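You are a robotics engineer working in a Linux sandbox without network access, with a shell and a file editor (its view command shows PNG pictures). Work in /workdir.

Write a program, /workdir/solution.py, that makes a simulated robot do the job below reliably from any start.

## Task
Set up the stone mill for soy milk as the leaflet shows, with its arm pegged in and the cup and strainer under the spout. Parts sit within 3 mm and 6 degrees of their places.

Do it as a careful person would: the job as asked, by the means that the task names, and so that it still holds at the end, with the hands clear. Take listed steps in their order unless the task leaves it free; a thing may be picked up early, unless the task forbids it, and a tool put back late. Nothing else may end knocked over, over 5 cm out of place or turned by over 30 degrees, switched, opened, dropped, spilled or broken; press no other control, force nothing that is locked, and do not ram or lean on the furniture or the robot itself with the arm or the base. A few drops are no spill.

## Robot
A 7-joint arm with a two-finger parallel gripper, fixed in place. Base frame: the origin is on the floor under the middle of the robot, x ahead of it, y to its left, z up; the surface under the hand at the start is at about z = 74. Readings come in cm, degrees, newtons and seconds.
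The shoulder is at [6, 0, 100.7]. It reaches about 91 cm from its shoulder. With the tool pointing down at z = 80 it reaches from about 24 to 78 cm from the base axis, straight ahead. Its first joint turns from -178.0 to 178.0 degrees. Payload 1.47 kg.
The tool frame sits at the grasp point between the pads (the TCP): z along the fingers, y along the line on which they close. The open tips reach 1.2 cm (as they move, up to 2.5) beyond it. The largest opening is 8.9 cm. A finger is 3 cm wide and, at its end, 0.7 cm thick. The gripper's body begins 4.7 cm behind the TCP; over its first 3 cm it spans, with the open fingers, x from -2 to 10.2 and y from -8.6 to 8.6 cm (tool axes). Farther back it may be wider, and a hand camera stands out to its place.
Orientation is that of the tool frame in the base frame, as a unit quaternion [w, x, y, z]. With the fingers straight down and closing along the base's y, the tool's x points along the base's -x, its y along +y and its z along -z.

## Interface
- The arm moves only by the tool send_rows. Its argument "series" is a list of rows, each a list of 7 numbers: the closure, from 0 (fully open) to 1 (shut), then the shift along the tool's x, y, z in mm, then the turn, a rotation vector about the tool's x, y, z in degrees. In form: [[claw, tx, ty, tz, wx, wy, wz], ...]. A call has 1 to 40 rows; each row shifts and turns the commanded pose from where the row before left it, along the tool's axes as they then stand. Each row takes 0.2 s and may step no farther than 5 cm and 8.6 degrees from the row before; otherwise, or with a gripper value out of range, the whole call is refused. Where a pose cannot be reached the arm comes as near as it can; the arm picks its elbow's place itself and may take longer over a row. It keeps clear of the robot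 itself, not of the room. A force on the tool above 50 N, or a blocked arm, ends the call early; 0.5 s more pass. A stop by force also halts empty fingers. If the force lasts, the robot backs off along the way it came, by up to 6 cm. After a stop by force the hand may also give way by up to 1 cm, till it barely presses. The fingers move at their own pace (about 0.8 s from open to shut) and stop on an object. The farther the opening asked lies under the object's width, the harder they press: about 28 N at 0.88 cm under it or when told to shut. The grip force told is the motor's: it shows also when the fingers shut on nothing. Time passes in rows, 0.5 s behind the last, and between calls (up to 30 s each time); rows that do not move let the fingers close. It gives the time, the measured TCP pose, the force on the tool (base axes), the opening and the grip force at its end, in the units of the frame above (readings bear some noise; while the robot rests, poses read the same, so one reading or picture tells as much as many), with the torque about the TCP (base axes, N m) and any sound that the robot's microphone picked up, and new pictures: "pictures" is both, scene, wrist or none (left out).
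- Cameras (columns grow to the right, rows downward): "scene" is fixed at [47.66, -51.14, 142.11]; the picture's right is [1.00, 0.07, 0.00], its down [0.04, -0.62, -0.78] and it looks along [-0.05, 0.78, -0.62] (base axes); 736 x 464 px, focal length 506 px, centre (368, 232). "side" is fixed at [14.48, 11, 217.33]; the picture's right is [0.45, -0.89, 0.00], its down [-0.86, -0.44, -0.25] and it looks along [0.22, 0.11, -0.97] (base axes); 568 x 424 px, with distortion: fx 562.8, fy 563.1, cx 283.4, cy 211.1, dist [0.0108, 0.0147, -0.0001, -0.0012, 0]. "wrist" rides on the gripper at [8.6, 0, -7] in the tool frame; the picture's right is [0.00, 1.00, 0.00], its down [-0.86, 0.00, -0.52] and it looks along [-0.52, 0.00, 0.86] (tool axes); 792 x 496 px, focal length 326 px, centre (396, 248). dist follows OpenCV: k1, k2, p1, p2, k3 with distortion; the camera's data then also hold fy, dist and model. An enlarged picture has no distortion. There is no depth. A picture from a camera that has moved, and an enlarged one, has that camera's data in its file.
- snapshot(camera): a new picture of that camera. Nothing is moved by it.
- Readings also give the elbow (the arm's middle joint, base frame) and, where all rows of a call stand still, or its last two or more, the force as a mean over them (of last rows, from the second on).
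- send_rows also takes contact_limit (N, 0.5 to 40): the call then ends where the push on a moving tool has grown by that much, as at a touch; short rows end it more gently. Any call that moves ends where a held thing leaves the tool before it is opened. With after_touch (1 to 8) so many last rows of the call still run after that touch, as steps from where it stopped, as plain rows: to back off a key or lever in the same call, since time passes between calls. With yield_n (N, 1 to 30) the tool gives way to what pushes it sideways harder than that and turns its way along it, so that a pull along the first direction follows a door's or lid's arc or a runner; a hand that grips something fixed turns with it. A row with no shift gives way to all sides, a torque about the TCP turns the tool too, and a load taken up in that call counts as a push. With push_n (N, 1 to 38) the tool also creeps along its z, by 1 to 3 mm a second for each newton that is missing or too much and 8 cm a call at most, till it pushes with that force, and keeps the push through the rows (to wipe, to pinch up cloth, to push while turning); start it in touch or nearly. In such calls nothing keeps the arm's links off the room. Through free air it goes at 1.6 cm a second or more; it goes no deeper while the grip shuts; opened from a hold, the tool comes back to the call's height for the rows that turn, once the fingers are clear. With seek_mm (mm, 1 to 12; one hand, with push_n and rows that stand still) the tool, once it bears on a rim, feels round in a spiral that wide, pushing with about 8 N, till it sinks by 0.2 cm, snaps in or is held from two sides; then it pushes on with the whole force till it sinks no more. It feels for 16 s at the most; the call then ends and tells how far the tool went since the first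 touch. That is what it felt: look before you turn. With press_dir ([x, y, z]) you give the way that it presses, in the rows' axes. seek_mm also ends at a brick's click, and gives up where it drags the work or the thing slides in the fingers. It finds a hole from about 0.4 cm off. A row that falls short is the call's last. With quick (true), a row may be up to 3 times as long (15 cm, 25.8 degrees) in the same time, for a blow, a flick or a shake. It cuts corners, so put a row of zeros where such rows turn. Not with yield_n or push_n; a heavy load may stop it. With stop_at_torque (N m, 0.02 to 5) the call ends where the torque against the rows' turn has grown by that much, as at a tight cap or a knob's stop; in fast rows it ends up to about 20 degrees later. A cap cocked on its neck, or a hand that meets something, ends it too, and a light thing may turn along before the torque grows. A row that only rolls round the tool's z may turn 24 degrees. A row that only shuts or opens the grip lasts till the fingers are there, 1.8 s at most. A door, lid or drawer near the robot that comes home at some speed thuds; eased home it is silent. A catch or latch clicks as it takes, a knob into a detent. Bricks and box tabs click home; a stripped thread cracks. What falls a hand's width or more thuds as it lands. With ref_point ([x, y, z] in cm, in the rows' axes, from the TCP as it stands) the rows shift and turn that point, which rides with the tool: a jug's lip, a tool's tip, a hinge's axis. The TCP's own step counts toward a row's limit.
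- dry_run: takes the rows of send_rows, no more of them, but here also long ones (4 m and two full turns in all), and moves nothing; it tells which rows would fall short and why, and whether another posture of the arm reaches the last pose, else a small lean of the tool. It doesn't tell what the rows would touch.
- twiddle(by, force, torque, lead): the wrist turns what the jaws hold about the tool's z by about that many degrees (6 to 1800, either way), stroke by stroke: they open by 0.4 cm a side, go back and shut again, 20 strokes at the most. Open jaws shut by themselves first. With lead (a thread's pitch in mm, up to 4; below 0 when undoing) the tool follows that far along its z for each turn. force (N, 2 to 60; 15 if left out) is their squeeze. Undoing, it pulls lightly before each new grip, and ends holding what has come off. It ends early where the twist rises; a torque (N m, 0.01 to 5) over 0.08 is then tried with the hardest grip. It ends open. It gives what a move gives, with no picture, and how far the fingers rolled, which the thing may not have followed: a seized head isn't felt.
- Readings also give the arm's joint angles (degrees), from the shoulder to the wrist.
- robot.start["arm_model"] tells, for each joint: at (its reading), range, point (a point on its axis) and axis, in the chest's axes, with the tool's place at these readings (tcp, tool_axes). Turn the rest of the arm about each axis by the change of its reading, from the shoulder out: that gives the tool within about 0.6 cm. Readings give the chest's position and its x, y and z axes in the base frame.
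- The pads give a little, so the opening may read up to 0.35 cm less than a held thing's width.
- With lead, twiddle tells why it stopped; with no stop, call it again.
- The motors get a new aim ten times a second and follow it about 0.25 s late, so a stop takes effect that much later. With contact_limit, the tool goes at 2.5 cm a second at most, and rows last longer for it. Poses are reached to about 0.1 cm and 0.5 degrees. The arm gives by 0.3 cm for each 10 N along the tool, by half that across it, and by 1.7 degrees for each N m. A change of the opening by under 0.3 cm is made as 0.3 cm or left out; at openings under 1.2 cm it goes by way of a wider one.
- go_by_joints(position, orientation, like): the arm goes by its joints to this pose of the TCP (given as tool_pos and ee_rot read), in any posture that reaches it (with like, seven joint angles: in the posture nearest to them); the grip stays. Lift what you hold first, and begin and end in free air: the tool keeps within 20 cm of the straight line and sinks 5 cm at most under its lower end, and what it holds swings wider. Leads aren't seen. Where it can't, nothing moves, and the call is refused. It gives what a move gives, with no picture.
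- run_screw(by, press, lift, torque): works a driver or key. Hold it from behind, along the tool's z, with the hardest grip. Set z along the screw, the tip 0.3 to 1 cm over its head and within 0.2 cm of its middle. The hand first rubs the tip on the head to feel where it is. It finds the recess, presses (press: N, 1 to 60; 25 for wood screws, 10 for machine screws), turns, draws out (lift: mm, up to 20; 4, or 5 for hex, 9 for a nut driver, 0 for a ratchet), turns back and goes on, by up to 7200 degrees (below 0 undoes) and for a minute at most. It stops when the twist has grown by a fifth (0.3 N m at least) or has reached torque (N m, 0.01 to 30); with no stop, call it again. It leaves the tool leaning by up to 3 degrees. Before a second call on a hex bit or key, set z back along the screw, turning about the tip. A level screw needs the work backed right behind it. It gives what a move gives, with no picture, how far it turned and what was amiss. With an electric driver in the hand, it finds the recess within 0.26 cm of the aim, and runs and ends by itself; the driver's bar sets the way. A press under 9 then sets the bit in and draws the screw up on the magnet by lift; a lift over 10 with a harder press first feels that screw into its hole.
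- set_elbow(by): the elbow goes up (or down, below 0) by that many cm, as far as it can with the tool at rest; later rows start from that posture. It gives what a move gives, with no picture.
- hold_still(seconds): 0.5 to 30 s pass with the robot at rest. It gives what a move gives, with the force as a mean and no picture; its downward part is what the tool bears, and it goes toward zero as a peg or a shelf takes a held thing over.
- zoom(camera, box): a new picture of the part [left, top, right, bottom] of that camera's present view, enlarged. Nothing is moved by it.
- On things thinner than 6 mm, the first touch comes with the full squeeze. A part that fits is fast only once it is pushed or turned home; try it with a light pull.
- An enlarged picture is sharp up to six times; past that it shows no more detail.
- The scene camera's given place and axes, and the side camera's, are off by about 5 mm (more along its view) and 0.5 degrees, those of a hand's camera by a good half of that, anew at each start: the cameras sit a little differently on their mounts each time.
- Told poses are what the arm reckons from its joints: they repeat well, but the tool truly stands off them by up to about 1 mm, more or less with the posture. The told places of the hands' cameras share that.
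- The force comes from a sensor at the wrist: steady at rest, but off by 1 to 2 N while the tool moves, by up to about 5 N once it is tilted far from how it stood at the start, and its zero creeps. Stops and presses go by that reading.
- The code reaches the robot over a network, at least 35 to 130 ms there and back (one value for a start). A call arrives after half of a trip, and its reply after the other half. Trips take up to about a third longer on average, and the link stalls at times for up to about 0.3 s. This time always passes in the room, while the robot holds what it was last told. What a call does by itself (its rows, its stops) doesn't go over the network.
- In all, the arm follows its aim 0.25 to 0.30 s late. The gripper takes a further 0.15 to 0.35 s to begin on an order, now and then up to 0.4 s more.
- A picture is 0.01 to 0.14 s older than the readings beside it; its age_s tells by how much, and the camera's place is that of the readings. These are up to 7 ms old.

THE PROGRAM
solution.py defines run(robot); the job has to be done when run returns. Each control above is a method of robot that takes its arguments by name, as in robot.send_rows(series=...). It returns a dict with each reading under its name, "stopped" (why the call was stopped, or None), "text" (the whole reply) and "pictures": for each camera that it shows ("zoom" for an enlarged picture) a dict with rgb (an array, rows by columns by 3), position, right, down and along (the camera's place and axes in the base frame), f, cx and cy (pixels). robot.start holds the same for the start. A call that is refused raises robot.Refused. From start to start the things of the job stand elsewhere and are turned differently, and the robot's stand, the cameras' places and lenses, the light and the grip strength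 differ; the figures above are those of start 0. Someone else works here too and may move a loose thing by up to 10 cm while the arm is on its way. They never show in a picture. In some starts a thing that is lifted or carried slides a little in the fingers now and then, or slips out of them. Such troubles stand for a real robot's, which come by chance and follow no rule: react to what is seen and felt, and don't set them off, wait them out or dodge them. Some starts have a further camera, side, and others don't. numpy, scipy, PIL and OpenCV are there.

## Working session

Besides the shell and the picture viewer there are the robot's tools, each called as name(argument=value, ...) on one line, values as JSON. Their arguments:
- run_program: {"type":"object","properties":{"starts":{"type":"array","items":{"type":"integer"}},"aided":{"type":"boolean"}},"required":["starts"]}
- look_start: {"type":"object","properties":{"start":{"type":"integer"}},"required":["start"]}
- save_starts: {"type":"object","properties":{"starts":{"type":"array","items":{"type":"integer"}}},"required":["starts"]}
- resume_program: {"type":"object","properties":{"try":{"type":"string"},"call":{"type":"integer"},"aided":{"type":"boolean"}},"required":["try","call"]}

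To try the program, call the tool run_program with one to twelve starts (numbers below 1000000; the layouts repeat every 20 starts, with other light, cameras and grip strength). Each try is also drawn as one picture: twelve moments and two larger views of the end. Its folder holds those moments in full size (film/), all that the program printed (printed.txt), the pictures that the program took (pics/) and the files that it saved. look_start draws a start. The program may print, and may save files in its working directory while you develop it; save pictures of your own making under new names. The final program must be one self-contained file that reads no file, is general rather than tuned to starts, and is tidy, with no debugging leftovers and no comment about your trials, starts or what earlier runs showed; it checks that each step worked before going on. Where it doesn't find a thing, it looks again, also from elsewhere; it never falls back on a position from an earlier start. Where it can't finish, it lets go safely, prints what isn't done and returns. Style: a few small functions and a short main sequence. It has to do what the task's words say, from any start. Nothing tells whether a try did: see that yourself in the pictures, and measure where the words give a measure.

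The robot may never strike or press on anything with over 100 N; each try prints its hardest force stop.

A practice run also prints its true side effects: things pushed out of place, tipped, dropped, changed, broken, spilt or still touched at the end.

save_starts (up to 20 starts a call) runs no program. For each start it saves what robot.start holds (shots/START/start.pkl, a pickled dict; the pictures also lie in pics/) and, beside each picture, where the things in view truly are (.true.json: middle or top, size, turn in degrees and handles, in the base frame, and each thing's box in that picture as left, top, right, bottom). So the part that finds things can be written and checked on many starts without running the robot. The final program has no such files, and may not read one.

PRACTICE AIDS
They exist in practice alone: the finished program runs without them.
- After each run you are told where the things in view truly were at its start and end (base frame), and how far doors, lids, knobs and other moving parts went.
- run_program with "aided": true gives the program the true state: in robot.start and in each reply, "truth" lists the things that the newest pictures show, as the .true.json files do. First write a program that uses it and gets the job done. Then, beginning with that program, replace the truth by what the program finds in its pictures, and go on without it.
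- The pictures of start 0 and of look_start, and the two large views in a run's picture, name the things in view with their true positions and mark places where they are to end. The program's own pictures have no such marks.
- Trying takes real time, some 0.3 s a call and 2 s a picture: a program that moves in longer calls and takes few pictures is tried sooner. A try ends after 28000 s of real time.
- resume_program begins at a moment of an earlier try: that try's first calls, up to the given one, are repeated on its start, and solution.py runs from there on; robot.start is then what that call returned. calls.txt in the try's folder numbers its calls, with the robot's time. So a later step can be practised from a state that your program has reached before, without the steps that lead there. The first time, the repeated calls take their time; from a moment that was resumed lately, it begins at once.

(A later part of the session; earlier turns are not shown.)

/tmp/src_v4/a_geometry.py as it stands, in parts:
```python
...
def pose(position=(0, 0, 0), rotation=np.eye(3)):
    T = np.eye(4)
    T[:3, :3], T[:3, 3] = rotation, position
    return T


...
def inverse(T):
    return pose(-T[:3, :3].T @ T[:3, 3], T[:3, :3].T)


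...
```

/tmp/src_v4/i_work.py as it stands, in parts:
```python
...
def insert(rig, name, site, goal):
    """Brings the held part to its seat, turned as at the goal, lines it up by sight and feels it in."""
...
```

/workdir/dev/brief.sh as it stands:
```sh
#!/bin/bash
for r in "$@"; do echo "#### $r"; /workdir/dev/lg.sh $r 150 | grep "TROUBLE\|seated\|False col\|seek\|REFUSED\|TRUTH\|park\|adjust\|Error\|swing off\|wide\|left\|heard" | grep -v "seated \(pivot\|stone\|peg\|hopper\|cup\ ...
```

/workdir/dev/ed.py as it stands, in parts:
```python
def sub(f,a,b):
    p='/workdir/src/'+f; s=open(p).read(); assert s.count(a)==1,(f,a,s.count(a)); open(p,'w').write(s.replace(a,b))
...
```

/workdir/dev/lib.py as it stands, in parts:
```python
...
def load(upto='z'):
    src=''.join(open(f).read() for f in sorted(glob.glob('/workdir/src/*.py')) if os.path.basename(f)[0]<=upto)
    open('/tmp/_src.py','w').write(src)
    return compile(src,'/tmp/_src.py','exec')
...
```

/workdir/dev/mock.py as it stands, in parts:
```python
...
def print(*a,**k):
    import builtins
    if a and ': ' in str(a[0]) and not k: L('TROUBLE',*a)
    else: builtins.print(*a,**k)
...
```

```bash
cd /workdir; cat dev/lg.sh dev/f.sh; dev/brief.sh 018_start102 018_start104 | cut -c1-170 | head -120
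```

```text
#!/bin/bash
grep -v "glide True\|seat moved\|held moved" /workdir/runs/$1/log.txt | sed 's/^ *[0-9]* //; s/the force on the tool changed by as much as was asked; t/LIMIT/; s/send_rows contact_limit | wrist_force//' | cut -c1-${2:-170}
f () 
{ 
    sed 's/^ *[0-9]* //; s/the force on the tool changed by as much as was asked; t/LIMIT/' runs/$1/log.txt | awk -v a=$2 -v b=$3 '{n=substr($1,2)+0; if(n>=a&&n<=b)print}' | cut -c1-${4:-165}
}
#### 018_start102
c58   TRUTH MOVED pivot [28.1, 63.5, 74.6] 90 -> [30.3, 64.2, 74.6] 90
c75 park pivot
c221   TRUTH MOVED pivot [42.7, 28.2, 85.6] 180 -> [42.6, 28.3, 85.6] 175
c324  TRUTH MOVED hopper [59.2, 18.0, 77.4] 0 -> [57.2, 20.3, 76.4] 72
c343 park handle
c347   swing off: from [7 -4 7 138 45 39 18] asked [21 -2 -4 131 26 43 55] got [7 -2 10 131 27 43 55]
c392  seen arm False col 0.27 edge 0.14 [49.13 25.50 88.09] tilt 178.9 yaw -23.6 | truth[48.5 25.3 87.7] 1 -28.0
c392  TROUBLE its seat has moved
c412   swing off: from [31 5 -6 88 13 90 44] asked [16 4 1 92 18 91 92] got [27 4 -11 92 18 92 92]
c413   swing off: from [27 4 -11 92 18 92 92] asked [9 3 0 95 23 93 139] got [23 3 -15 95 23 93 139]
c419   seated arm False [0.35 4.96] swivel 0.89 [0.49 1.07 -0.39]
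c454  seen stone False col 0.61 edge 0.25 [42.39 28.07 88.66] tilt 0.1 yaw -26.7 | truth[42.5 28.3 88.3] 0 -27.0
c454 seated arm False [0.39 1.78] swivel 0.27 [0.26 0.93 -0.38]
c454 adjust arm
c464   TRUTH MOVED peg [45.9, 26.6, 89.5] 0 -> [46.4, 27.0, 89.6] 2
c478 seen stone False col -0.04 edge 0.17 [42.22 28.17 89.97] tilt 0.0 yaw -16.9 | truth[42.8 28.3 88.3] 0 -21.0
c478 seated arm False [1.59 7.18] swivel 5.27 [1.19 2.68 -2.17]
c478 adjust arm
c505 park arm
c511   swing off: from [3 47 16 23 30 143 -118] asked [7 60 12 3 37 150 -113] got [8 38 -0 40 35 137 -130]
c519   TRUTH MOVED stone [42.9, 28.3, 88.3] 0 -> [42.7, 28.3, 88.8] 5
c519   TRUTH MOVED peg [46.5, 27.0, 89.5] 0 -> [46.2, 27.1, 90.3] 6
c520   TRUTH MOVED pivot [42.8, 28.2, 85.6] 174 -> [42.6, 28.3, 85.6] 180
c520   TRUTH MOVED stone [42.7, 28.3, 88.8] 5 -> [50.3, 25.5, 91.5] 75
c520   TRUTH MOVED peg [46.2, 27.1, 90.3] 6 -> [50.1, 25.6, 95.5] 78
c520   TROUBLE no free way
c521   TRUTH MOVED stone [50.3, 25.5, 91.5] 75 -> [52.6, 24.5, 91.5] 89
c521   TRUTH MOVED peg [50.1, 25.6, 95.5] 78 -> [51.5, 24.9, 95.3] 92
c522   TRUTH MOVED stone [52.6, 24.5, 91.5] 89 -> [52.2, 24.4, 92.3] 88
c522   TRUTH MOVED peg [51.5, 24.9, 95.3] 92 -> [51.2, 24.9, 96.1] 91
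c522   TROUBLE no free way
c523   TRUTH MOVED stone [52.2, 24.4, 92.3] 88 -> [51.8, 24.5, 92.9] 87
c523   TRUTH MOVED peg [51.2, 24.9, 96.1] 91 -> [50.9, 24.9, 96.7] 90
c524   TROUBLE no free way
c525   TRUTH MOVED peg [50.8, 24.8, 97.0] 90 -> [50.7, 24.8, 97.4] 90
c526   TRUTH MOVED stone [51.7, 24.5, 93.5] 87 -> [51.4, 24.4, 94.0] 87
c526   TRUTH MOVED peg [50.7, 24.8, 97.4] 90 -> [50.5, 24.8, 97.8] 90
c526   TROUBLE no free way
c527   TRUTH MOVED peg [50.5, 24.8, 97.8] 90 -> [50.4, 24.7, 98.2] 90
c528   TRUTH MOVED stone [51.3, 24.4, 94.3] 87 -> [51.1, 24.4, 94.9] 86
c528   TRUTH MOVED peg [50.4, 24.7, 98.2] 90 -> [50.2, 24.7, 98.7] 90
c528   TROUBLE no free way
c529   TRUTH MOVED peg [50.2, 24.7, 98.7] 90 -> [50.0, 24.8, 99.1] 90
c530   TROUBLE no free way
c531   TRUTH MOVED stone [50.9, 24.3, 95.4] 86 -> [50.8, 24.3, 95.8] 86
c532   TRUTH MOVED peg [49.9, 24.7, 99.6] 90 -> [49.8, 24.7, 100.0] 90
c532   TROUBLE no free way
c533   TRUTH MOVED stone [50.7, 24.3, 96.1] 87 -> [50.5, 24.3, 96.8] 86
c533   TRUTH MOVED peg [49.8, 24.7, 100.0] 90 -> [49.5, 24.7, 100.6] 90
c534   TROUBLE no free way
c535   TRUTH MOVED peg [49.5, 24.6, 100.9] 90 -> [49.3, 24.6, 101.2] 90
c536   TROUBLE no free way
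c537   TRUTH MOVED stone [50.2, 24.3, 97.4] 87 -> [50.2, 24.3, 97.8] 87
c538   TROUBLE no free way
c539   TRUTH MOVED stone [50.1, 24.2, 97.9] 87 -> [49.9, 24.2, 98.2] 87
c540   TROUBLE no free way
c541   TRUTH MOVED peg [48.8, 24.6, 102.2] 90 -> [48.8, 24.6, 102.6] 90
c542   TRUTH MOVED stone [49.7, 24.2, 98.7] 87 -> [49.5, 24.1, 99.2] 87
c542   TRUTH MOVED peg [48.8, 24.6, 102.6] 90 -> [48.6, 24.6, 103.1] 90
c542   TROUBLE no free way
c544   TROUBLE no free way
c545   TRUTH MOVED stone [49.3, 24.1, 99.7] 87 -> [49.0, 24.1, 99.9] 86
c546   TROUBLE no free way
c546 TROUBLE the arm could not be put in place
c547  TRUTH MOVED peg [48.1, 24.5, 103.9] 90 -> [47.9, 24.6, 104.2] 90
c548  TROUBLE no free way
#### 018_start104
c218 swing off: from [39 1 11 127 -24 53 -101] asked [51 3 2 127 -32 54 -148] got [39 3 14 127 -32 54 -148]
c248  ! send_rows | wrist_force: [0.4, 0.0, -0.2] | mean force: [0.4, 0.08, -0.21] | heard: thud |
c258 seen handle False col -0.84 edge 0.21 [43.48 10.14 93.69] tilt 169.1 yaw 153.9 | truth[46.8 7.9 75.1] 90 -14.0
c286  swing off: from [8 -7 2 124 4 89 5] asked [29 -2 1 118 -19 92 52] got [15 -2 15 118 -18 92 52]
c290  TROUBLE the fingers can't get at it
c295   swing off: from [41 6 5 101 -38 87 47] asked [4 3 0 86 -4 90 94] got [18 4 -15 86 -3 91 93]
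c298   swing off: from [18 3 -15 87 -3 90 93] asked [-3 -3 -8 98 10 89 120] got [11 -3 -21 98 9 88 121]
c301   seen arm False col 0.11 edge 0.15 [47.74 10.08 87.98] tilt 1.7 yaw 171.6 | truth[49.1 10.0 87.7] 1 170.0
c301   seen peg False col 0.18 edge 0.29 [51.60 9.44 90.17] tilt 3.9 yaw 111.7 | truth[51.9 9.5 89.5] 0 35.0
c308 seen stone False col 0.53 edge 0.25 [55.59 8.93 88.74] tilt 0.1 yaw 170.8 | truth[55.6 8.8 88.3] 0 169.0
c308 seated arm False [1.31 0.95] swivel 0.18 [0.50 0.29 -0.55]
c308 adjust arm
c323   TRUTH MOVED pivot [55.5, 8.8, 85.6] 0 -> [55.4, 8.8, 85.6] 6
c347  TROUBLE out of reach
c348   TRUTH MOVED stone [55.3, 8.8, 88.3] 0 -> [55.5, 8.7, 88.8] 6
c348   TRUTH MOVED peg [51.5, 9.5, 89.5] 0 -> [51.8, 9.4, 90.4] 8
c349   TRUTH MOVED stone [55.5, 8.7, 88.8] 6 -> [54.2, 8.9, 91.0] 32
c349   TRUTH MOVED peg [51.8, 9.4, 90.4] 8 -> [51.7, 9.4, 94.1] 35
c351   TRUTH MOVED pivot [55.4, 8.8, 85.6] 7 -> [55.5, 8.8, 85.6] 2
c351   TRUTH MOVED stone [54.2, 8.9, 91.0] 32 -> [55.2, 8.8, 89.6] 2
c351   TRUTH MOVED peg [51.6, 9.4, 94.1] 35 -> [51.5, 9.6, 90.9] 2
c355   TRUTH MOVED stone [55.1, 8.8, 89.5] 0 -> [55.3, 8.8, 88.3] 0
c355   TRUTH MOVED peg [51.4, 9.6, 90.7] 0 -> [51.5, 9.5, 89.6] 1
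c368   swing off: from [-22 -9 -3 110 25 76 18] asked [12 -2 -2 105 -6 81 32] got [-6 -2 17 105 -6 82 32]
c371   seen stone False col -0.19 edge 0.15 [55.24 8.94 90.18] tilt 1.3 yaw 112.7 | truth[55.3 8.8 88.3] 0 169.0
c385 seated stone False [0.18 10.86]  [0.15 0.00 -0.10]
c395  TRUTH MOVED arm [48.6, 10.0, 87.7] 2 -> [48.6, 10.0, 89.6] 2
c395  TRUTH MOVED peg [51.5, 9.5, 89.6] 0 -> [51.6, 9.5, 91.5] 1
c396  TRUTH MOVED arm [48.6, 10.0, 89.6] 2 -> [48.6, 10.0, 96.6] 2
c396  TRUTH MOVED peg [51.6, 9.5, 91.5] 1 -> [51.5, 9.5, 98.5] 1
c397  TRUTH MOVED arm [48.6, 10.0, 96.6] 2 -> [48.5, 8.9, 96.4] 2
c397  TRUTH MOVED peg [51.5, 9.5, 98.5] 1 -> [51.5, 8.9, 98.3] 0
c398  TRUTH MOVED arm [48.5, 8.9, 96.4] 2 -> [48.6, 8.8, 90.6] 2
c398  TRUTH MOVED peg [51.5, 8.9, 98.3] 0 -> [51.6, 8.8, 92.4] 1
c403  TRUTH MOVED arm [48.6, 8.8, 90.6] 2 -> [48.6, 8.8, 89.9] 1
c403  TRUTH MOVED peg [51.6, 8.8, 92.5] 1 -> [51.6, 8.8, 91.7] 0
c406  TRUTH MOVED arm [48.5, 8.9, 89.9] 1 -> [48.6, 8.8, 89.5] 2
c406  TRUTH MOVED peg [51.5, 8.8, 91.8] 0 -> [51.6, 8.8, 91.4] 0
c408  TRUTH MOVED arm [48.6, 8.8, 89.4] 1 -> [48.6, 8.8, 87.7] 2
c408  TRUTH MOVED peg [51.6, 8.8, 91.2] 0 -> [51.6, 8.8, 89.5] 0
c412 swing off: from [10 8 -0 110 1 62 35] asked [39 1 -0 117 -41 73 49] got [27 0 12 118 -41 73 49]
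c425 seated arm False [0.22 2.30] swivel 10.83 [0.19 0.10 -0.07]
c425 adjust arm
c435   TRUTH MOVED pivot [55.5, 8.8, 85.6] 0 -> [55.5, 8.8, 85.6] 5
c435   TRUTH MOVED peg [51.7, 8.8, 89.5] 0 -> [51.8, 9.5, 89.5] 0
c447 seated arm True [0.24 2.30] swivel 0.07 [0.04 0.23 -0.03]
c467  TROUBLE the fingers can't get at it
c473   swing off: from [40 6 7 101 -38 87 47] asked [4 3 0 87 -4 90 94] got [17 3 -13 87 -3 90 94]
c476   swing off: from [17 3 -13 87 -4 90 94] asked [-4 -3 -8 98 10 89 120] got [9 -3 -20 98 9 88 121]
c479   seated arm False [0.32 2.36] swivel 0.37 [-0.02 0.19 -0.10]
c480   swing off: from [-24 -9 -3 109 24 87 147] asked [13 -1 -2 99 8 85 120] got [-5 -1 16 99 8 86 120]
c495 seated arm False [0.32 1.60] swivel 0.02 [0.29 -0.26 -0.19]
```

```bash
cd /workdir && . dev/f.sh; f 018_start102 320 460 175 | grep -v "glide True" | head -120
```

```text
c320   glide False miss [-0.3 -0.2 1.4] [0.1 0.1 0.1] F [0.1 0.1 1.3]
c321   ! send_rows contact_limit | wrist_force: [0.0, 0.1, 1.5] | stopped in row 6: LIMITh |
c322   glide False miss [-0.1 -0.2 8.2] [0.1 0.1 0.1] F [-0.1 0.2 1.3]
c322  square_up
c324  TRUTH MOVED hopper [59.2, 18.0, 77.4] 0 -> [57.2, 20.3, 76.4] 72
c324  grip 3.8 -> 3.8 0.0 F [-0.2 0.4 -0.1]
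c336 find handle 1.65 [50.5 18.5 75.1]
c336 seen handle True col 0.90 edge 0.78 [50.53 18.53 75.09] tilt 89.5 yaw -148.8 | truth[50.5 18.8 75.1] 90 31.0
c343 seen handle True col 0.85 edge 0.81 [50.54 18.52 75.09] tilt 90.4 yaw -148.7 | truth[50.5 18.8 75.1] 90 31.0
c343 plan handle 2 30.00
c343 plan handle 1 3.84 g 2.58 w 2.2 gap 0.8 tilt 33 beta 120 at [2.56 0.00 3.64]
c343 park handle
c343  plan handle 2 5.50 g 2.93 w 2.2 gap 0.8 tilt 33 beta 120 at [2.56 0.00 3.64]
c343  plan handle 2 4.74 g 2.72 w 2.2 gap 0.8 tilt 15 beta 90 at [2.50 0.00 5.28]
c343  plan handle 2 6.62 g 4.07 w 2.1 gap 0.8 tilt 33 beta 120 at [2.65 0.00 2.47]
c343  plan handle 2 3.76 g 1.63 w 2.2 gap 0.8 tilt 0 beta 90 at [1.84 0.00 7.14]
c343  plan handle 2 4.82 g 2.33 w 2.2 gap 0.8 tilt 21 beta 105 at [2.40 0.00 4.03]
c343  plan handle 2 3.41 g 1.04 w 2.2 gap 0.8 tilt 15 beta 75 at [2.00 0.00 5.21]
c343  take_hold handle
c344   grip 3.8 -> 3.8 0.1 F [0.2 0.5 -0.2]
c347   swing off: from [7 -4 7 138 45 39 18] asked [21 -2 -4 131 26 43 55] got [7 -2 10 131 27 43 55]
c350   seen handle True col 0.91 edge 0.78 [50.51 18.51 75.11] tilt 90.3 yaw -149.9 | truth[50.5 18.8 75.1] 90 31.0
c354   grip 0 -> 2.13 28.1 F [0.0 0.6 -0.2]
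c354  set_down
c362   seen handle True col 0.70 edge 0.77 [1.52 59.68 76.91] tilt 90.1 yaw -134.7 | truth[1.4 59.6 76.9] 89 -174.0
c362   held moved [0.3 0.4 -0.2] [-0.1 -0.1 -0.4] w 2.08
c364   ! send_rows contact_limit | wrist_force: [0.2, 0.5, 0.6] | stopped in row 16: LIMIT |
c365   glide False miss [0.2 0.3 5.4] [0.1 -0.1 -0.1] F [0.2 0.6 0.3]
c366   grip 3.8 -> 3.77 0.1 F [0.4 0.7 0.0]
c375 seen handle True col 0.90 edge 0.81 [2.34 59.83 75.02] tilt 90.3 yaw 2.7 | truth[2.2 59.8 75.1] 90 -176.0
c375 plan handle 2 3.39 g 1.04 w 2.2 gap 0.8 tilt 15 beta 75 at [2.00 0.00 5.21]
c375 take_hold handle
c376  grip 3.8 -> 3.77 0.0 F [0.1 0.3 -0.1]
c379  seen handle True col 0.90 edge 0.81 [2.30 59.84 75.04] tilt 90.3 yaw -85.8 | truth[2.2 59.8 75.1] 90 -176.0
c383  grip 0 -> 2.13 27.9 F [0.1 0.4 0.1]
c383 insert handle
c390  seen handle True col 0.78 edge 0.93 [51.53 23.32 97.59] tilt 1.8 yaw -104.7 | truth[51.5 23.5 97.7] 2 1.0
c390  held moved [-0.3 0.3 -0.2] [0.0 0.3 0.1] w 2.13
c392  seen arm False col 0.27 edge 0.14 [49.13 25.50 88.09] tilt 178.9 yaw -23.6 | truth[48.5 25.3 87.7] 1 -28.0
c392  seat moved [0.0 0.0 0.0]mm[0.0 0.0 -0.0]
c392  TROUBLE its seat has moved
c392 recover handle
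c392  set_down
c398   seen handle True col 0.65 edge 0.88 [2.32 59.83 76.93] tilt 90.2 yaw -67.6 | truth[2.3 59.9 76.9] 90 -176.0
c398   held moved [-0.1 -0.0 0.0] [0.0 -0.0 0.0] w 2.13
c400   ! send_rows contact_limit | wrist_force: [0.1, 0.4, 0.0] | stopped in row 17: LIMIT |
c401   glide False miss [0.3 0.2 4.5] [-0.1 -0.0 0.4] F [0.1 0.4 -0.1]
c402   grip 3.8 -> 3.85 0.0 F [0.1 0.5 -0.4]
c403  survey_mill
c412   swing off: from [31 5 -6 88 13 90 44] asked [16 4 1 92 18 91 92] got [27 4 -11 92 18 92 92]
c413   swing off: from [27 4 -11 92 18 92 92] asked [9 3 0 95 23 93 139] got [23 3 -15 95 23 93 139]
c419   seen basin True col 0.58 edge 0.51 [44.75 31.96 79.87] tilt 0.0 yaw 62.5 | truth[44.7 32.1 79.9] 0 63.0
c419   seen arm True col 0.46 edge 0.27 [48.76 25.12 87.69] tilt 176.2 yaw -27.3 | truth[48.5 25.3 87.7] 1 -28.0
c419   seated arm False [0.35 4.96] swivel 0.89 [0.49 1.07 -0.39]
c419   seen peg True col 0.32 edge 0.30 [45.97 26.23 90.15] tilt 0.8 yaw -29.6 | truth[45.9 26.6 89.5] 0 -140.0
c419   seated peg True [0.11 0.80]  [0.04 -0.10 1.01]
c419  survey_parts
c426   find arm 0.67 [41.7 36.4 77.5]
c426   find handle 1.89 [2.1 59.8 74.3]
c436 find arm 0.63 [48.1 24.7 83.5]
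c436 seen arm True col 0.45 edge 0.38 [48.28 25.11 87.97] tilt 172.0 yaw -28.0 | truth[48.5 25.3 87.7] 1 -28.0
c436 search arm
c436  survey_parts
c445   find arm 1.06 [48.5 25.2 87.9]
c454  seen arm True col 0.78 edge 0.74 [48.53 25.13 87.70] tilt 1.6 yaw -27.7 | truth[48.5 25.3 87.7] 1 -28.0
c454  seen stone False col 0.61 edge 0.25 [42.39 28.07 88.66] tilt 0.1 yaw -26.7 | truth[42.5 28.3 88.3] 0 -27.0
c454  seat moved [0.0 0.0 0.0]mm[-0.0 0.0 0.0]
c454 seated arm False [0.39 1.78] swivel 0.27 [0.26 0.93 -0.38]
c454 adjust arm
c454  plan arm 1 1.20 g 0.88 w 2.6 gap 0.8 tilt 13 beta 165 at [8.12 0.00 -1.29]
c454  take_hold arm
c455   grip 4.2 -> 4.24 0.1 F [0.2 0.4 -0.1]
c459   seen arm True col 0.78 edge 0.74 [48.53 25.13 87.72] tilt 178.4 yaw -27.7 | truth[48.5 25.3 87.7] 1 -28.0
```

```bash
cd /workdir && . dev/f.sh; f 018_start102 160 324 175 | grep -v "glide True\|swing off" | head -120
```

```text
c163  grip 0 -> 5.2 28.3 F [0.3 0.0 -0.3]
c163 insert stone
c170  seen stone True col 0.51 edge 0.76 [42.81 27.97 91.04] tilt 0.4 yaw -27.5 | truth[42.7 28.1 91.1] 0 -27.0
c170  held moved [0.3 0.2 -0.4] [0.3 0.0 -0.2] w 5.2
c172  seen basin True col 0.64 edge 0.69 [44.76 31.94 79.88] tilt 0.0 yaw 62.6 | truth[44.7 32.1 79.9] 0 63.0
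c172  seat moved [0.2 -0.2 -0.1]mm[0.0 -0.0 -0.0]
c175  seen stone True col 0.53 edge 0.75 [42.76 28.09 90.49] tilt 0.1 yaw -26.9 | truth[42.7 28.3 90.6] 0 -27.0
c175  held moved [0.0 0.0 -0.0] [0.0 0.0 -0.1] w 5.2
c179  grip 6.8 -> 6.89 0.0 F [0.2 0.1 0.0]
c189 seen stone True col 0.92 edge 0.66 [42.77 28.12 88.26] tilt 0.2 yaw -27.2 | truth[42.7 28.3 88.3] 0 -27.0
c189 seen basin True col 0.75 edge 0.68 [44.74 31.93 79.86] tilt 0.0 yaw 62.6 | truth[44.7 32.1 79.9] 0 63.0
c189 seat moved [-0.1 -0.2 -0.2]mm[0.0 0.0 0.0]
c189 seated stone True [0.11 0.23]  [0.01 0.06 -0.09]
c189 ===== arm
c196 seen arm True col 0.80 edge 0.79 [17.83 47.03 75.67] tilt 0.2 yaw -102.8 | truth[17.7 47.2 75.7] 0 -103.0
c196 plan arm 2 2.71 g 1.89 w 2.6 gap 0.8 tilt 0 beta 180 at [7.70 0.00 -2.11]
c196 take_hold arm
c197  grip 4.2 -> 4.16 0.1 F [0.1 0.5 -0.1]
c201  seen arm True col 0.92 edge 0.86 [17.87 47.04 75.68] tilt 179.8 yaw -102.7 | truth[17.7 47.2 75.7] 0 -103.0
c205  grip 0 -> 2.6 28.1 F [0.0 0.1 0.3]
c205 insert arm
c214  seen arm True col 0.88 edge 0.88 [52.49 23.00 87.94] tilt 170.2 yaw -27.0 | truth[52.4 23.1 87.9] 10 -27.0
c214  held moved [-0.2 0.1 -0.1] [0.2 -0.2 -0.2] w 2.6
c216  seen stone True col 0.87 edge 0.75 [42.75 28.17 88.27] tilt 0.2 yaw -27.2 | truth[42.7 28.3 88.3] 0 -27.0
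c216  seat moved [-0.4 0.4 0.1]mm[0.0 0.0 -0.0]
c219  seen arm True col 0.87 edge 0.89 [51.87 23.45 87.64] tilt 170.0 yaw -27.0 | truth[51.8 23.6 87.6] 10 -27.0
c219  held moved [-0.1 0.0 0.1] [0.1 -0.0 0.0] w 2.6
c219  slide_in
c221   TRUTH MOVED pivot [42.7, 28.2, 85.6] 180 -> [42.6, 28.3, 85.6] 175
c221   ! send_rows contact_limit | wrist_force: [0.9, 0.0, -0.4] | stopped in row 15: LIMIT |
c222   glide False miss [0.6 -0.1 -0.6] [-0.1 -0.2 0.0] F [0.5 -0.3 -0.2]
c223   ! send_rows contact_limit | wrist_force: [-0.1, 0.1, 0.0] | stopped in row 11: LIMIT |
c224   glide False miss [0.0 0.2 1.9] [-0.1 -0.2 -0.1] F [-0.2 0.0 0.0]
c228  square_up
c230  grip 4.2 -> 4.24 0.0 F [0.2 0.4 0.2]
c240 seen arm True col 0.91 edge 0.79 [48.53 25.16 87.67] tilt 178.7 yaw -27.7 | truth[48.5 25.3 87.7] 1 -28.0
c240 seen stone True col 0.80 edge 0.62 [42.59 28.20 88.28] tilt 0.1 yaw -27.3 | truth[42.5 28.3 88.3] 0 -27.0
c240 seat moved [-1.6 -0.6 0.2]mm[0.0 0.0 -0.4]
c240 seated arm True [0.12 1.29] swivel 0.36 [0.03 0.09 -0.11]
c240 ===== peg
c248 seen peg True col 0.93 edge 0.70 [19.23 62.80 76.23] tilt 0.4 yaw 0.1 | truth[19.1 63.0 76.2] 0 -8.0
c248 plan peg 2 1.46 g 1.00 w 1.2 gap 0.8 tilt 0 beta 0 at [0.81 -0.00 4.90]
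c248 take_hold peg
c249  grip 2.8 -> 2.83 0.1 F [0.0 0.2 0.3]
c252  seen peg True col 0.91 edge 0.83 [19.22 62.82 76.22] tilt 0.3 yaw 105.1 | truth[19.1 63.0 76.2] 0 -8.0
c256  grip 0 -> 1.25 28.1 F [0.1 0.1 0.0]
c256 insert peg
c264  seen peg True col 0.88 edge 0.80 [46.03 26.36 93.21] tilt 0.5 yaw -27.6 | truth[46.0 26.5 93.2] 1 -140.0
c264  held moved [0.4 0.2 0.2] [0.4 0.0 0.0] w 1.25
c266  seen stone True col 0.66 edge 0.72 [42.55 28.18 88.27] tilt 0.1 yaw -27.6 | truth[42.5 28.3 88.3] 0 -27.0
c266  seat moved [-0.1 -0.1 0.0]mm[0.0 0.0 0.0]
c269  seen peg True col 0.89 edge 0.78 [45.93 26.45 92.56] tilt 0.3 yaw -28.1 | truth[45.9 26.6 92.6] 0 -141.0
c269  held moved [0.1 0.0 -0.1] [-0.0 0.0 0.0] w 1.25
c273  grip 2.8 -> 2.81 0.0 F [0.2 0.0 0.2]
c283 seen peg True col 0.85 edge 0.78 [45.96 26.46 89.58] tilt 0.4 yaw -27.7 | truth[45.9 26.6 89.5] 0 -140.0
c283 seen stone True col 0.85 edge 0.41 [42.46 28.11 88.28] tilt 0.1 yaw -24.9 | truth[42.5 28.3 88.3] 0 -27.0
c283 seat moved [-0.5 -1.2 -1.5]mm[-0.0 -0.0 -0.0]
c283 seated peg True [0.07 0.43]  [0.05 -0.01 0.26]
c283 ===== handle
c291 seen handle True col 0.89 edge 0.76 [32.06 61.75 75.40] tilt 76.7 yaw -56.4 | truth[31.8 61.8 75.4] 76 130.0
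c291 plan handle 2 2.16 g 0.83 w 2.2 gap 0.8 tilt 2 beta 75 at [1.40 0.00 4.05]
c291 take_hold handle
c292  grip 3.8 -> 3.8 0.1 F [0.1 0.1 -0.3]
c298  seen handle True col 0.84 edge 0.80 [32.03 61.78 75.40] tilt 76.7 yaw 35.4 | truth[31.8 61.8 75.4] 76 130.0
c302  grip 0 -> 2.13 28.4 F [0.2 0.4 0.0]
c302 insert handle
c311  seen handle True col 0.87 edge 0.81 [52.09 23.90 94.19] tilt 2.3 yaw -56.4 | truth[52.0 24.1 94.1] 2 49.0
c311  held moved [-0.5 0.3 0.2] [0.0 0.9 0.2] w 2.13
c313  seen arm True col 0.50 edge 0.26 [48.79 25.62 87.79] tilt 178.8 yaw -23.5 | truth[48.5 25.3 87.7] 1 -28.0
c313  seat moved [-0.6 3.1 0.1]mm[-0.0 -0.0 1.5]
c316  seen handle True col 0.87 edge 0.85 [52.07 24.20 93.44] tilt 1.3 yaw -54.8 | truth[51.9 24.4 93.5] 1 50.0
c316  held moved [-0.5 0.0 0.4] [-0.0 -0.0 -0.1] w 2.13
c316  probe_in
c319   ! send_rows contact_limit | wrist_force: [0.1, 0.2, 1.6] | stopped in row 29: LIMIT |
c320   glide False miss [-0.3 -0.2 1.4] [0.1 0.1 0.1] F [0.1 0.1 1.3]
c321   ! send_rows contact_limit | wrist_force: [0.0, 0.1, 1.5] | stopped in row 6: LIMITh |
c322   glide False miss [-0.1 -0.2 8.2] [0.1 0.1 0.1] F [-0.1 0.2 1.3]
c322  square_up
c324  TRUTH MOVED hopper [59.2, 18.0, 77.4] 0 -> [57.2, 20.3, 76.4] 72
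c324  grip 3.8 -> 3.8 0.0 F [-0.2 0.4 -0.1]
```

```bash
cd /workdir && python3 - <<'E'
import pickle,glob,numpy as np
for r in sorted(glob.glob('runs/018_*'))+['runs/016_start41']:
    out=[]
    for p in 'arm peg handle hopper spout'.split():
        try: s=pickle.load(open(f'{r}/state_{p}.pkl','rb'))
        except FileNotFoundError: continue
        R=s['things']['stone'][:3,:3]; out.append(f"{p} {abs(R.T@R-np.eye(3)).max():.1e}")
    print(r,*out)
E
for r in 105 111 112 116 119 113 114; do dev/brief.sh 018_start$r | grep -v "swing off" | cut -c1-150 | head -14; done
```

```text
runs/018_start102 arm 1.7e-04 peg 1.4e-02 handle 1.3e-01
runs/018_start104 arm 1.7e-04 peg 4.5e-03 handle 4.1e-02
runs/018_start105 arm 1.7e-04 peg 4.5e-03 handle 4.1e-02
runs/018_start111 arm 2.3e-04 peg 6.3e-03 handle 5.8e-02
runs/018_start112 arm 1.7e-04 peg 1.4e-02 handle 1.3e-01
runs/018_start113 arm 1.7e-04 peg 1.4e-02 handle 3.2e-14 hopper 8.7e-13 spout 8.8e-13
runs/018_start114 arm 1.7e-04 peg 1.4e-02 handle 4.1e-02 hopper 7.8e-13 spout 7.8e-13
runs/018_start116 arm 2.3e-04 peg 6.3e-03 handle 5.8e-02
runs/018_start119 arm 1.7e-04 peg 1.4e-02
runs/016_start41 arm 1.7e-04 peg 5.0e-04 handle 5.0e-04 hopper 1.5e-03 spout 1.5e-03
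#### 018_start105
c180 park peg
c288   TRUTH MOVED arm [48.2, -14.1, 87.7] 1 -> [48.6, -14.6, 87.9] 2
c288   TRUTH MOVED peg [48.0, -11.1, 89.5] 0 -> [48.2, -11.4, 89.6] 5
c289  TRUTH MOVED peg [48.2, -11.4, 89.6] 5 -> [48.2, -11.4, 89.5] 0
c300 seen arm False col 0.31 edge 0.23 [48.44 -14.44 88.03] tilt 178.9 yaw -84.2 | truth[48.5 -14.4 87.7] 2 -84.0
c300 seated handle False [1.00 0.68] swivel 3.47 [-0.37 -0.17 0.40]
c316  seen arm False col 0.47 edge 0.24 [48.40 -14.45 88.07] tilt 178.9 yaw -84.1 | truth[48.5 -14.4 87.7] 2 -84.0
c316  TROUBLE its seat has moved
c342   seen arm False col 0.24 edge 0.32 [48.51 -14.55 88.17] tilt 179.5 yaw -83.8 | truth[48.5 -14.4 87.7] 2 -83.0
c342   seen peg False col 0.23 edge 0.29 [48.15 -11.40 90.26] tilt 1.4 yaw -99.8 | truth[48.2 -11.5 89.5] 0 -130.0
c352 seen stone False col 0.55 edge 0.23 [47.75 -7.32 88.79] tilt 0.2 yaw -83.7 | truth[47.9 -7.6 88.3] 0 -86.0
c352 seated arm False [0.56 1.68] swivel 2.77 [0.72 0.94 -0.58]
c352 adjust arm
#### 018_start111
c253   TRUTH MOVED arm [36.7, 42.1, 87.7] 2 -> [36.4, 42.2, 87.9] 1
c264 seen arm False col 0.25 edge 0.28 [35.49 42.56 88.38] tilt 178.0 yaw 155.7 | truth[36.5 42.2 87.7] 2 155.0
c264 seated handle False [2.27 0.77] swivel 0.69 [-2.20 -0.51 0.54]
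c280  seen arm False col 0.14 edge 0.11 [35.65 42.80 88.35] tilt 178.0 yaw 154.4 | truth[36.5 42.1 87.7] 2 156.0
c280  TROUBLE its seat has moved
c304   seen arm False col 0.04 edge 0.23 [35.48 42.53 88.25] tilt 177.1 yaw 155.8 | truth[36.5 42.1 87.7] 2 156.0
c304   seen peg False col 0.32 edge 0.22 [39.00 41.09 90.54] tilt 1.4 yaw 155.6 | truth[39.2 40.9 89.5] 0 80.0
c312 seen arm False col 0.25 edge 0.34 [36.53 42.19 87.69] tilt 163.6 yaw 156.4 | truth[36.5 42.1 87.7] 2 156.0
c328  seen stone False col 0.25 edge 0.27 [43.04 39.15 88.94] tilt 0.3 yaw 156.0 | truth[42.7 39.3 88.3] 0 155.0
c328 seated arm False [1.27 1.37] swivel 0.89 [0.94 1.13 -0.72]
c328 adjust arm
c328  TROUBLE the fingers can't get at it
c341   seen stone False col 0.26 edge 0.24 [42.63 39.26 88.97] tilt 0.9 yaw 143.2 | truth[42.7 39.3 88.3] 0 155.0
#### 018_start112
c223 park handle
c280  ! send_rows | wrist_force: [-0.5, 0.2, -0.4] | mean force: [-0.5, 0.11, -0.4] | heard: thud, thud |
c291 seen handle False col -0.60 edge 0.27 [22.37 37.86 91.66] tilt 20.8 yaw 146.1 | truth[11.6 58.5 76.1] 90 23.0
c329  seen arm False col 0.23 edge 0.18 [26.38 39.01 88.19] tilt 178.5 yaw -170.6 | truth[27.5 38.9 87.7] 1 -169.0
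c329  TROUBLE its seat has moved
c355   seen arm False col 0.19 edge 0.23 [26.29 38.89 88.00] tilt 177.1 yaw -169.8 | truth[27.5 38.9 87.7] 1 -169.0
c355   seated peg False [0.43 3.12]  [-0.47 0.00 0.78]
c371 seen arm False col -0.40 edge 0.37 [31.04 50.64 86.16] tilt 77.3 yaw -161.1 | truth[27.5 38.9 87.7] 1 -169.0
c388 seated arm False [1.00 1.86] swivel -0.31 [0.83 -0.38 -0.38]
c388 adjust arm
c401   TRUTH MOVED peg [30.3, 39.5, 89.5] 0 -> [29.9, 39.5, 89.6] 2
c423  TRUTH MOVED stone [33.7, 40.1, 88.3] 0 -> [33.9, 40.1, 88.8] 6
c423  TRUTH MOVED peg [29.9, 39.5, 89.5] 0 -> [30.2, 39.5, 90.4] 8
#### 018_start116
c248  ! send_rows | wrist_force: [0.2, -0.3, 0.0] | mean force: [0.2, -0.15, -0.11] | heard: thud |
c270 park handle
c325  seen arm False col -0.40 edge 0.09 [43.78 37.42 88.29] tilt 178.7 yaw -150.3 | truth[45.0 37.5 87.7] 1 -144.0
c325  TROUBLE its seat has moved
c354   seen arm False col 0.08 edge 0.20 [43.95 37.28 88.29] tilt 178.7 yaw -149.1 | truth[45.0 37.5 87.7] 1 -144.0
c354   seen peg False col 0.03 edge 0.27 [47.02 39.12 90.55] tilt 2.7 yaw -174.2 | truth[47.3 39.2 89.5] 0 81.0
c370 seen arm False col -0.89 edge 0.20 [48.89 33.30 85.60] tilt 89.3 yaw 22.4 | truth[45.0 37.5 87.7] 1 -144.0
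c389  seen stone False col 0.33 edge 0.24 [50.45 41.34 89.03] tilt 0.2 yaw -149.0 | truth[50.4 41.4 88.3] 0 -144.0
c389 seated arm False [1.20 5.01] swivel -0.17 [0.43 -0.77 -0.65]
c389 adjust arm
c399   TRUTH MOVED peg [47.3, 39.1, 89.6] 1 -> [46.9, 39.2, 89.6] 3
c411 park arm
c423   TRUTH MOVED stone [50.1, 41.3, 88.3] 0 -> [50.3, 41.3, 88.8] 5
#### 018_start119
c141  ! go_by_joints | wrist_force: [0.9, -1.5, 0.4] | stopped: the held thing left the tool; the commanded pose is now the measur |
c142  TROUBLE it has slipped out
c222 park peg
c224   TRUTH MOVED peg [20.5, 63.8, 74.6] 90 -> [25.1, 58.7, 74.6] 90
c225   TRUTH MOVED peg [25.1, 58.7, 74.6] 90 -> [26.3, 57.4, 74.6] 90
c226   seen peg False col -0.98 edge 0.00 [20.50 63.70 74.54] tilt 90.3 yaw -51.2 | truth[26.3 57.4 74.6] 90 44.0
c226   TROUBLE it has moved
c247 seen peg False col -0.17 edge 0.11 [18.65 63.02 73.49] tilt 109.6 yaw 37.8 | truth[26.3 57.4 74.6] 90 44.0
c291  ! send_rows push_n seek_mm | wrist_force: [-0.5, 0.2, 0.5] | mean force: [-0.8, 0.26, 6.33] | the tool went since the first touch: [0.2, 0.01, -
c304 seen stone False col 0.33 edge 0.20 [49.27 40.77 88.82] tilt 0.2 yaw 113.3 | truth[48.9 40.9 88.3] 0 107.0
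c304 seated peg False [0.81 0.06]  [0.07 -0.33 0.07]
c328  ! send_rows | wrist_force: [-0.7, 0.1, 0.0] | mean force: [-0.52, 0.07, -0.08] | heard: thud, thud |
c337 seen peg False col -0.91 edge 0.39 [48.05 44.16 92.21] tilt 164.1 yaw -71.0 | truth[58.5 49.1 74.6] 90 -163.0
#### 018_start113
c228 seated peg False [0.28 2.27]  [-0.14 -0.06 0.03]
c263 seated peg False [1.61 167.26]  [0.03 -0.10 2.00]
c263 park peg
c267   seen peg False col 0.11 edge 0.46 [42.25 39.39 91.36] tilt 167.3 yaw 179.5 | truth[42.1 39.4 89.5] 0 -154.0
c267   TROUBLE it has moved
c306 seated peg False [1.67 179.89]  [-0.12 0.05 2.06]
c306 park peg
c317   TROUBLE the grip is not as wide as it should be
c332   seated arm True [0.21 3.06] swivel -0.18 [0.39 -0.08 -0.09]
c349 seated peg False [1.75 179.93]  [-0.04 0.05 2.14]
c349 park peg
c362   TROUBLE the grip is not as wide as it should be
c379   seated arm False [0.44 2.64] swivel -0.15 [0.11 -0.10 0.01]
#### 018_start114
c178 park peg
c294 seated handle False [0.33 0.28] swivel 0.20 [0.03 -0.04 0.06]
c311  seen arm False col 0.05 edge 0.23 [47.00 -5.16 88.14] tilt 178.6 yaw -76.0 | truth[47.7 -4.4 87.7] 2 -69.0
c311  TROUBLE its seat has moved
c332   seen arm False col -0.01 edge 0.21 [47.42 -5.02 88.03] tilt 177.9 yaw -73.0 | truth[47.7 -4.4 87.7] 2 -69.0
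c332   seen peg False col 0.17 edge 0.25 [46.45 -2.04 90.20] tilt 0.9 yaw -89.1 | truth[46.6 -1.6 89.6] 0 -175.0
c341 seen stone False col 0.44 edge 0.24 [45.48 2.12 88.66] tilt 0.2 yaw -76.8 | truth[45.4 2.1 88.3] 0 -71.0
c341 seated arm False [1.56 8.22] swivel 0.47 [0.62 0.93 -0.57]
c341 adjust arm
c341  TROUBLE the fingers can't get at it
c354   seated stone False [0.36 23.02]  [-0.25 0.06 0.25]
c385 seated arm False [0.25 2.74] swivel 0.24 [0.20 0.13 -0.08]
c385 adjust arm
```

```bash
cd /workdir && cat dev/ed.py && python3 - <<'E'
import sys; sys.path.insert(0,'dev')
from ed import sub,put
sub('a_geometry','''def inverse(T):
    return pose(-T[:3, :3].T @ T[:3, 3], T[:3, :3].T)
''','''def inverse(T):
    return np.linalg.inv(T)
''') if False else None
E
grep -n "inverse(" src/*.py | wc -l
```

```text
def sub(f,a,b):
    p='/workdir/src/'+f; s=open(p).read(); assert s.count(a)==1,(f,a,s.count(a)); open(p,'w').write(s.replace(a,b))
def put(f,name,text):
    """replace top-level function `name` by text"""
    import re
    p='/workdir/src/'+f; s=open(p).read(); a=s.index(f'\ndef {name}(')+1
    m=re.search(r'\n\n\n(?=\S)',s[a:]); b=a+m.start() if m else len(s.rstrip('\n'))
    open(p,'w').write(s[:a]+text.strip('\n')+s[b:])
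23
```

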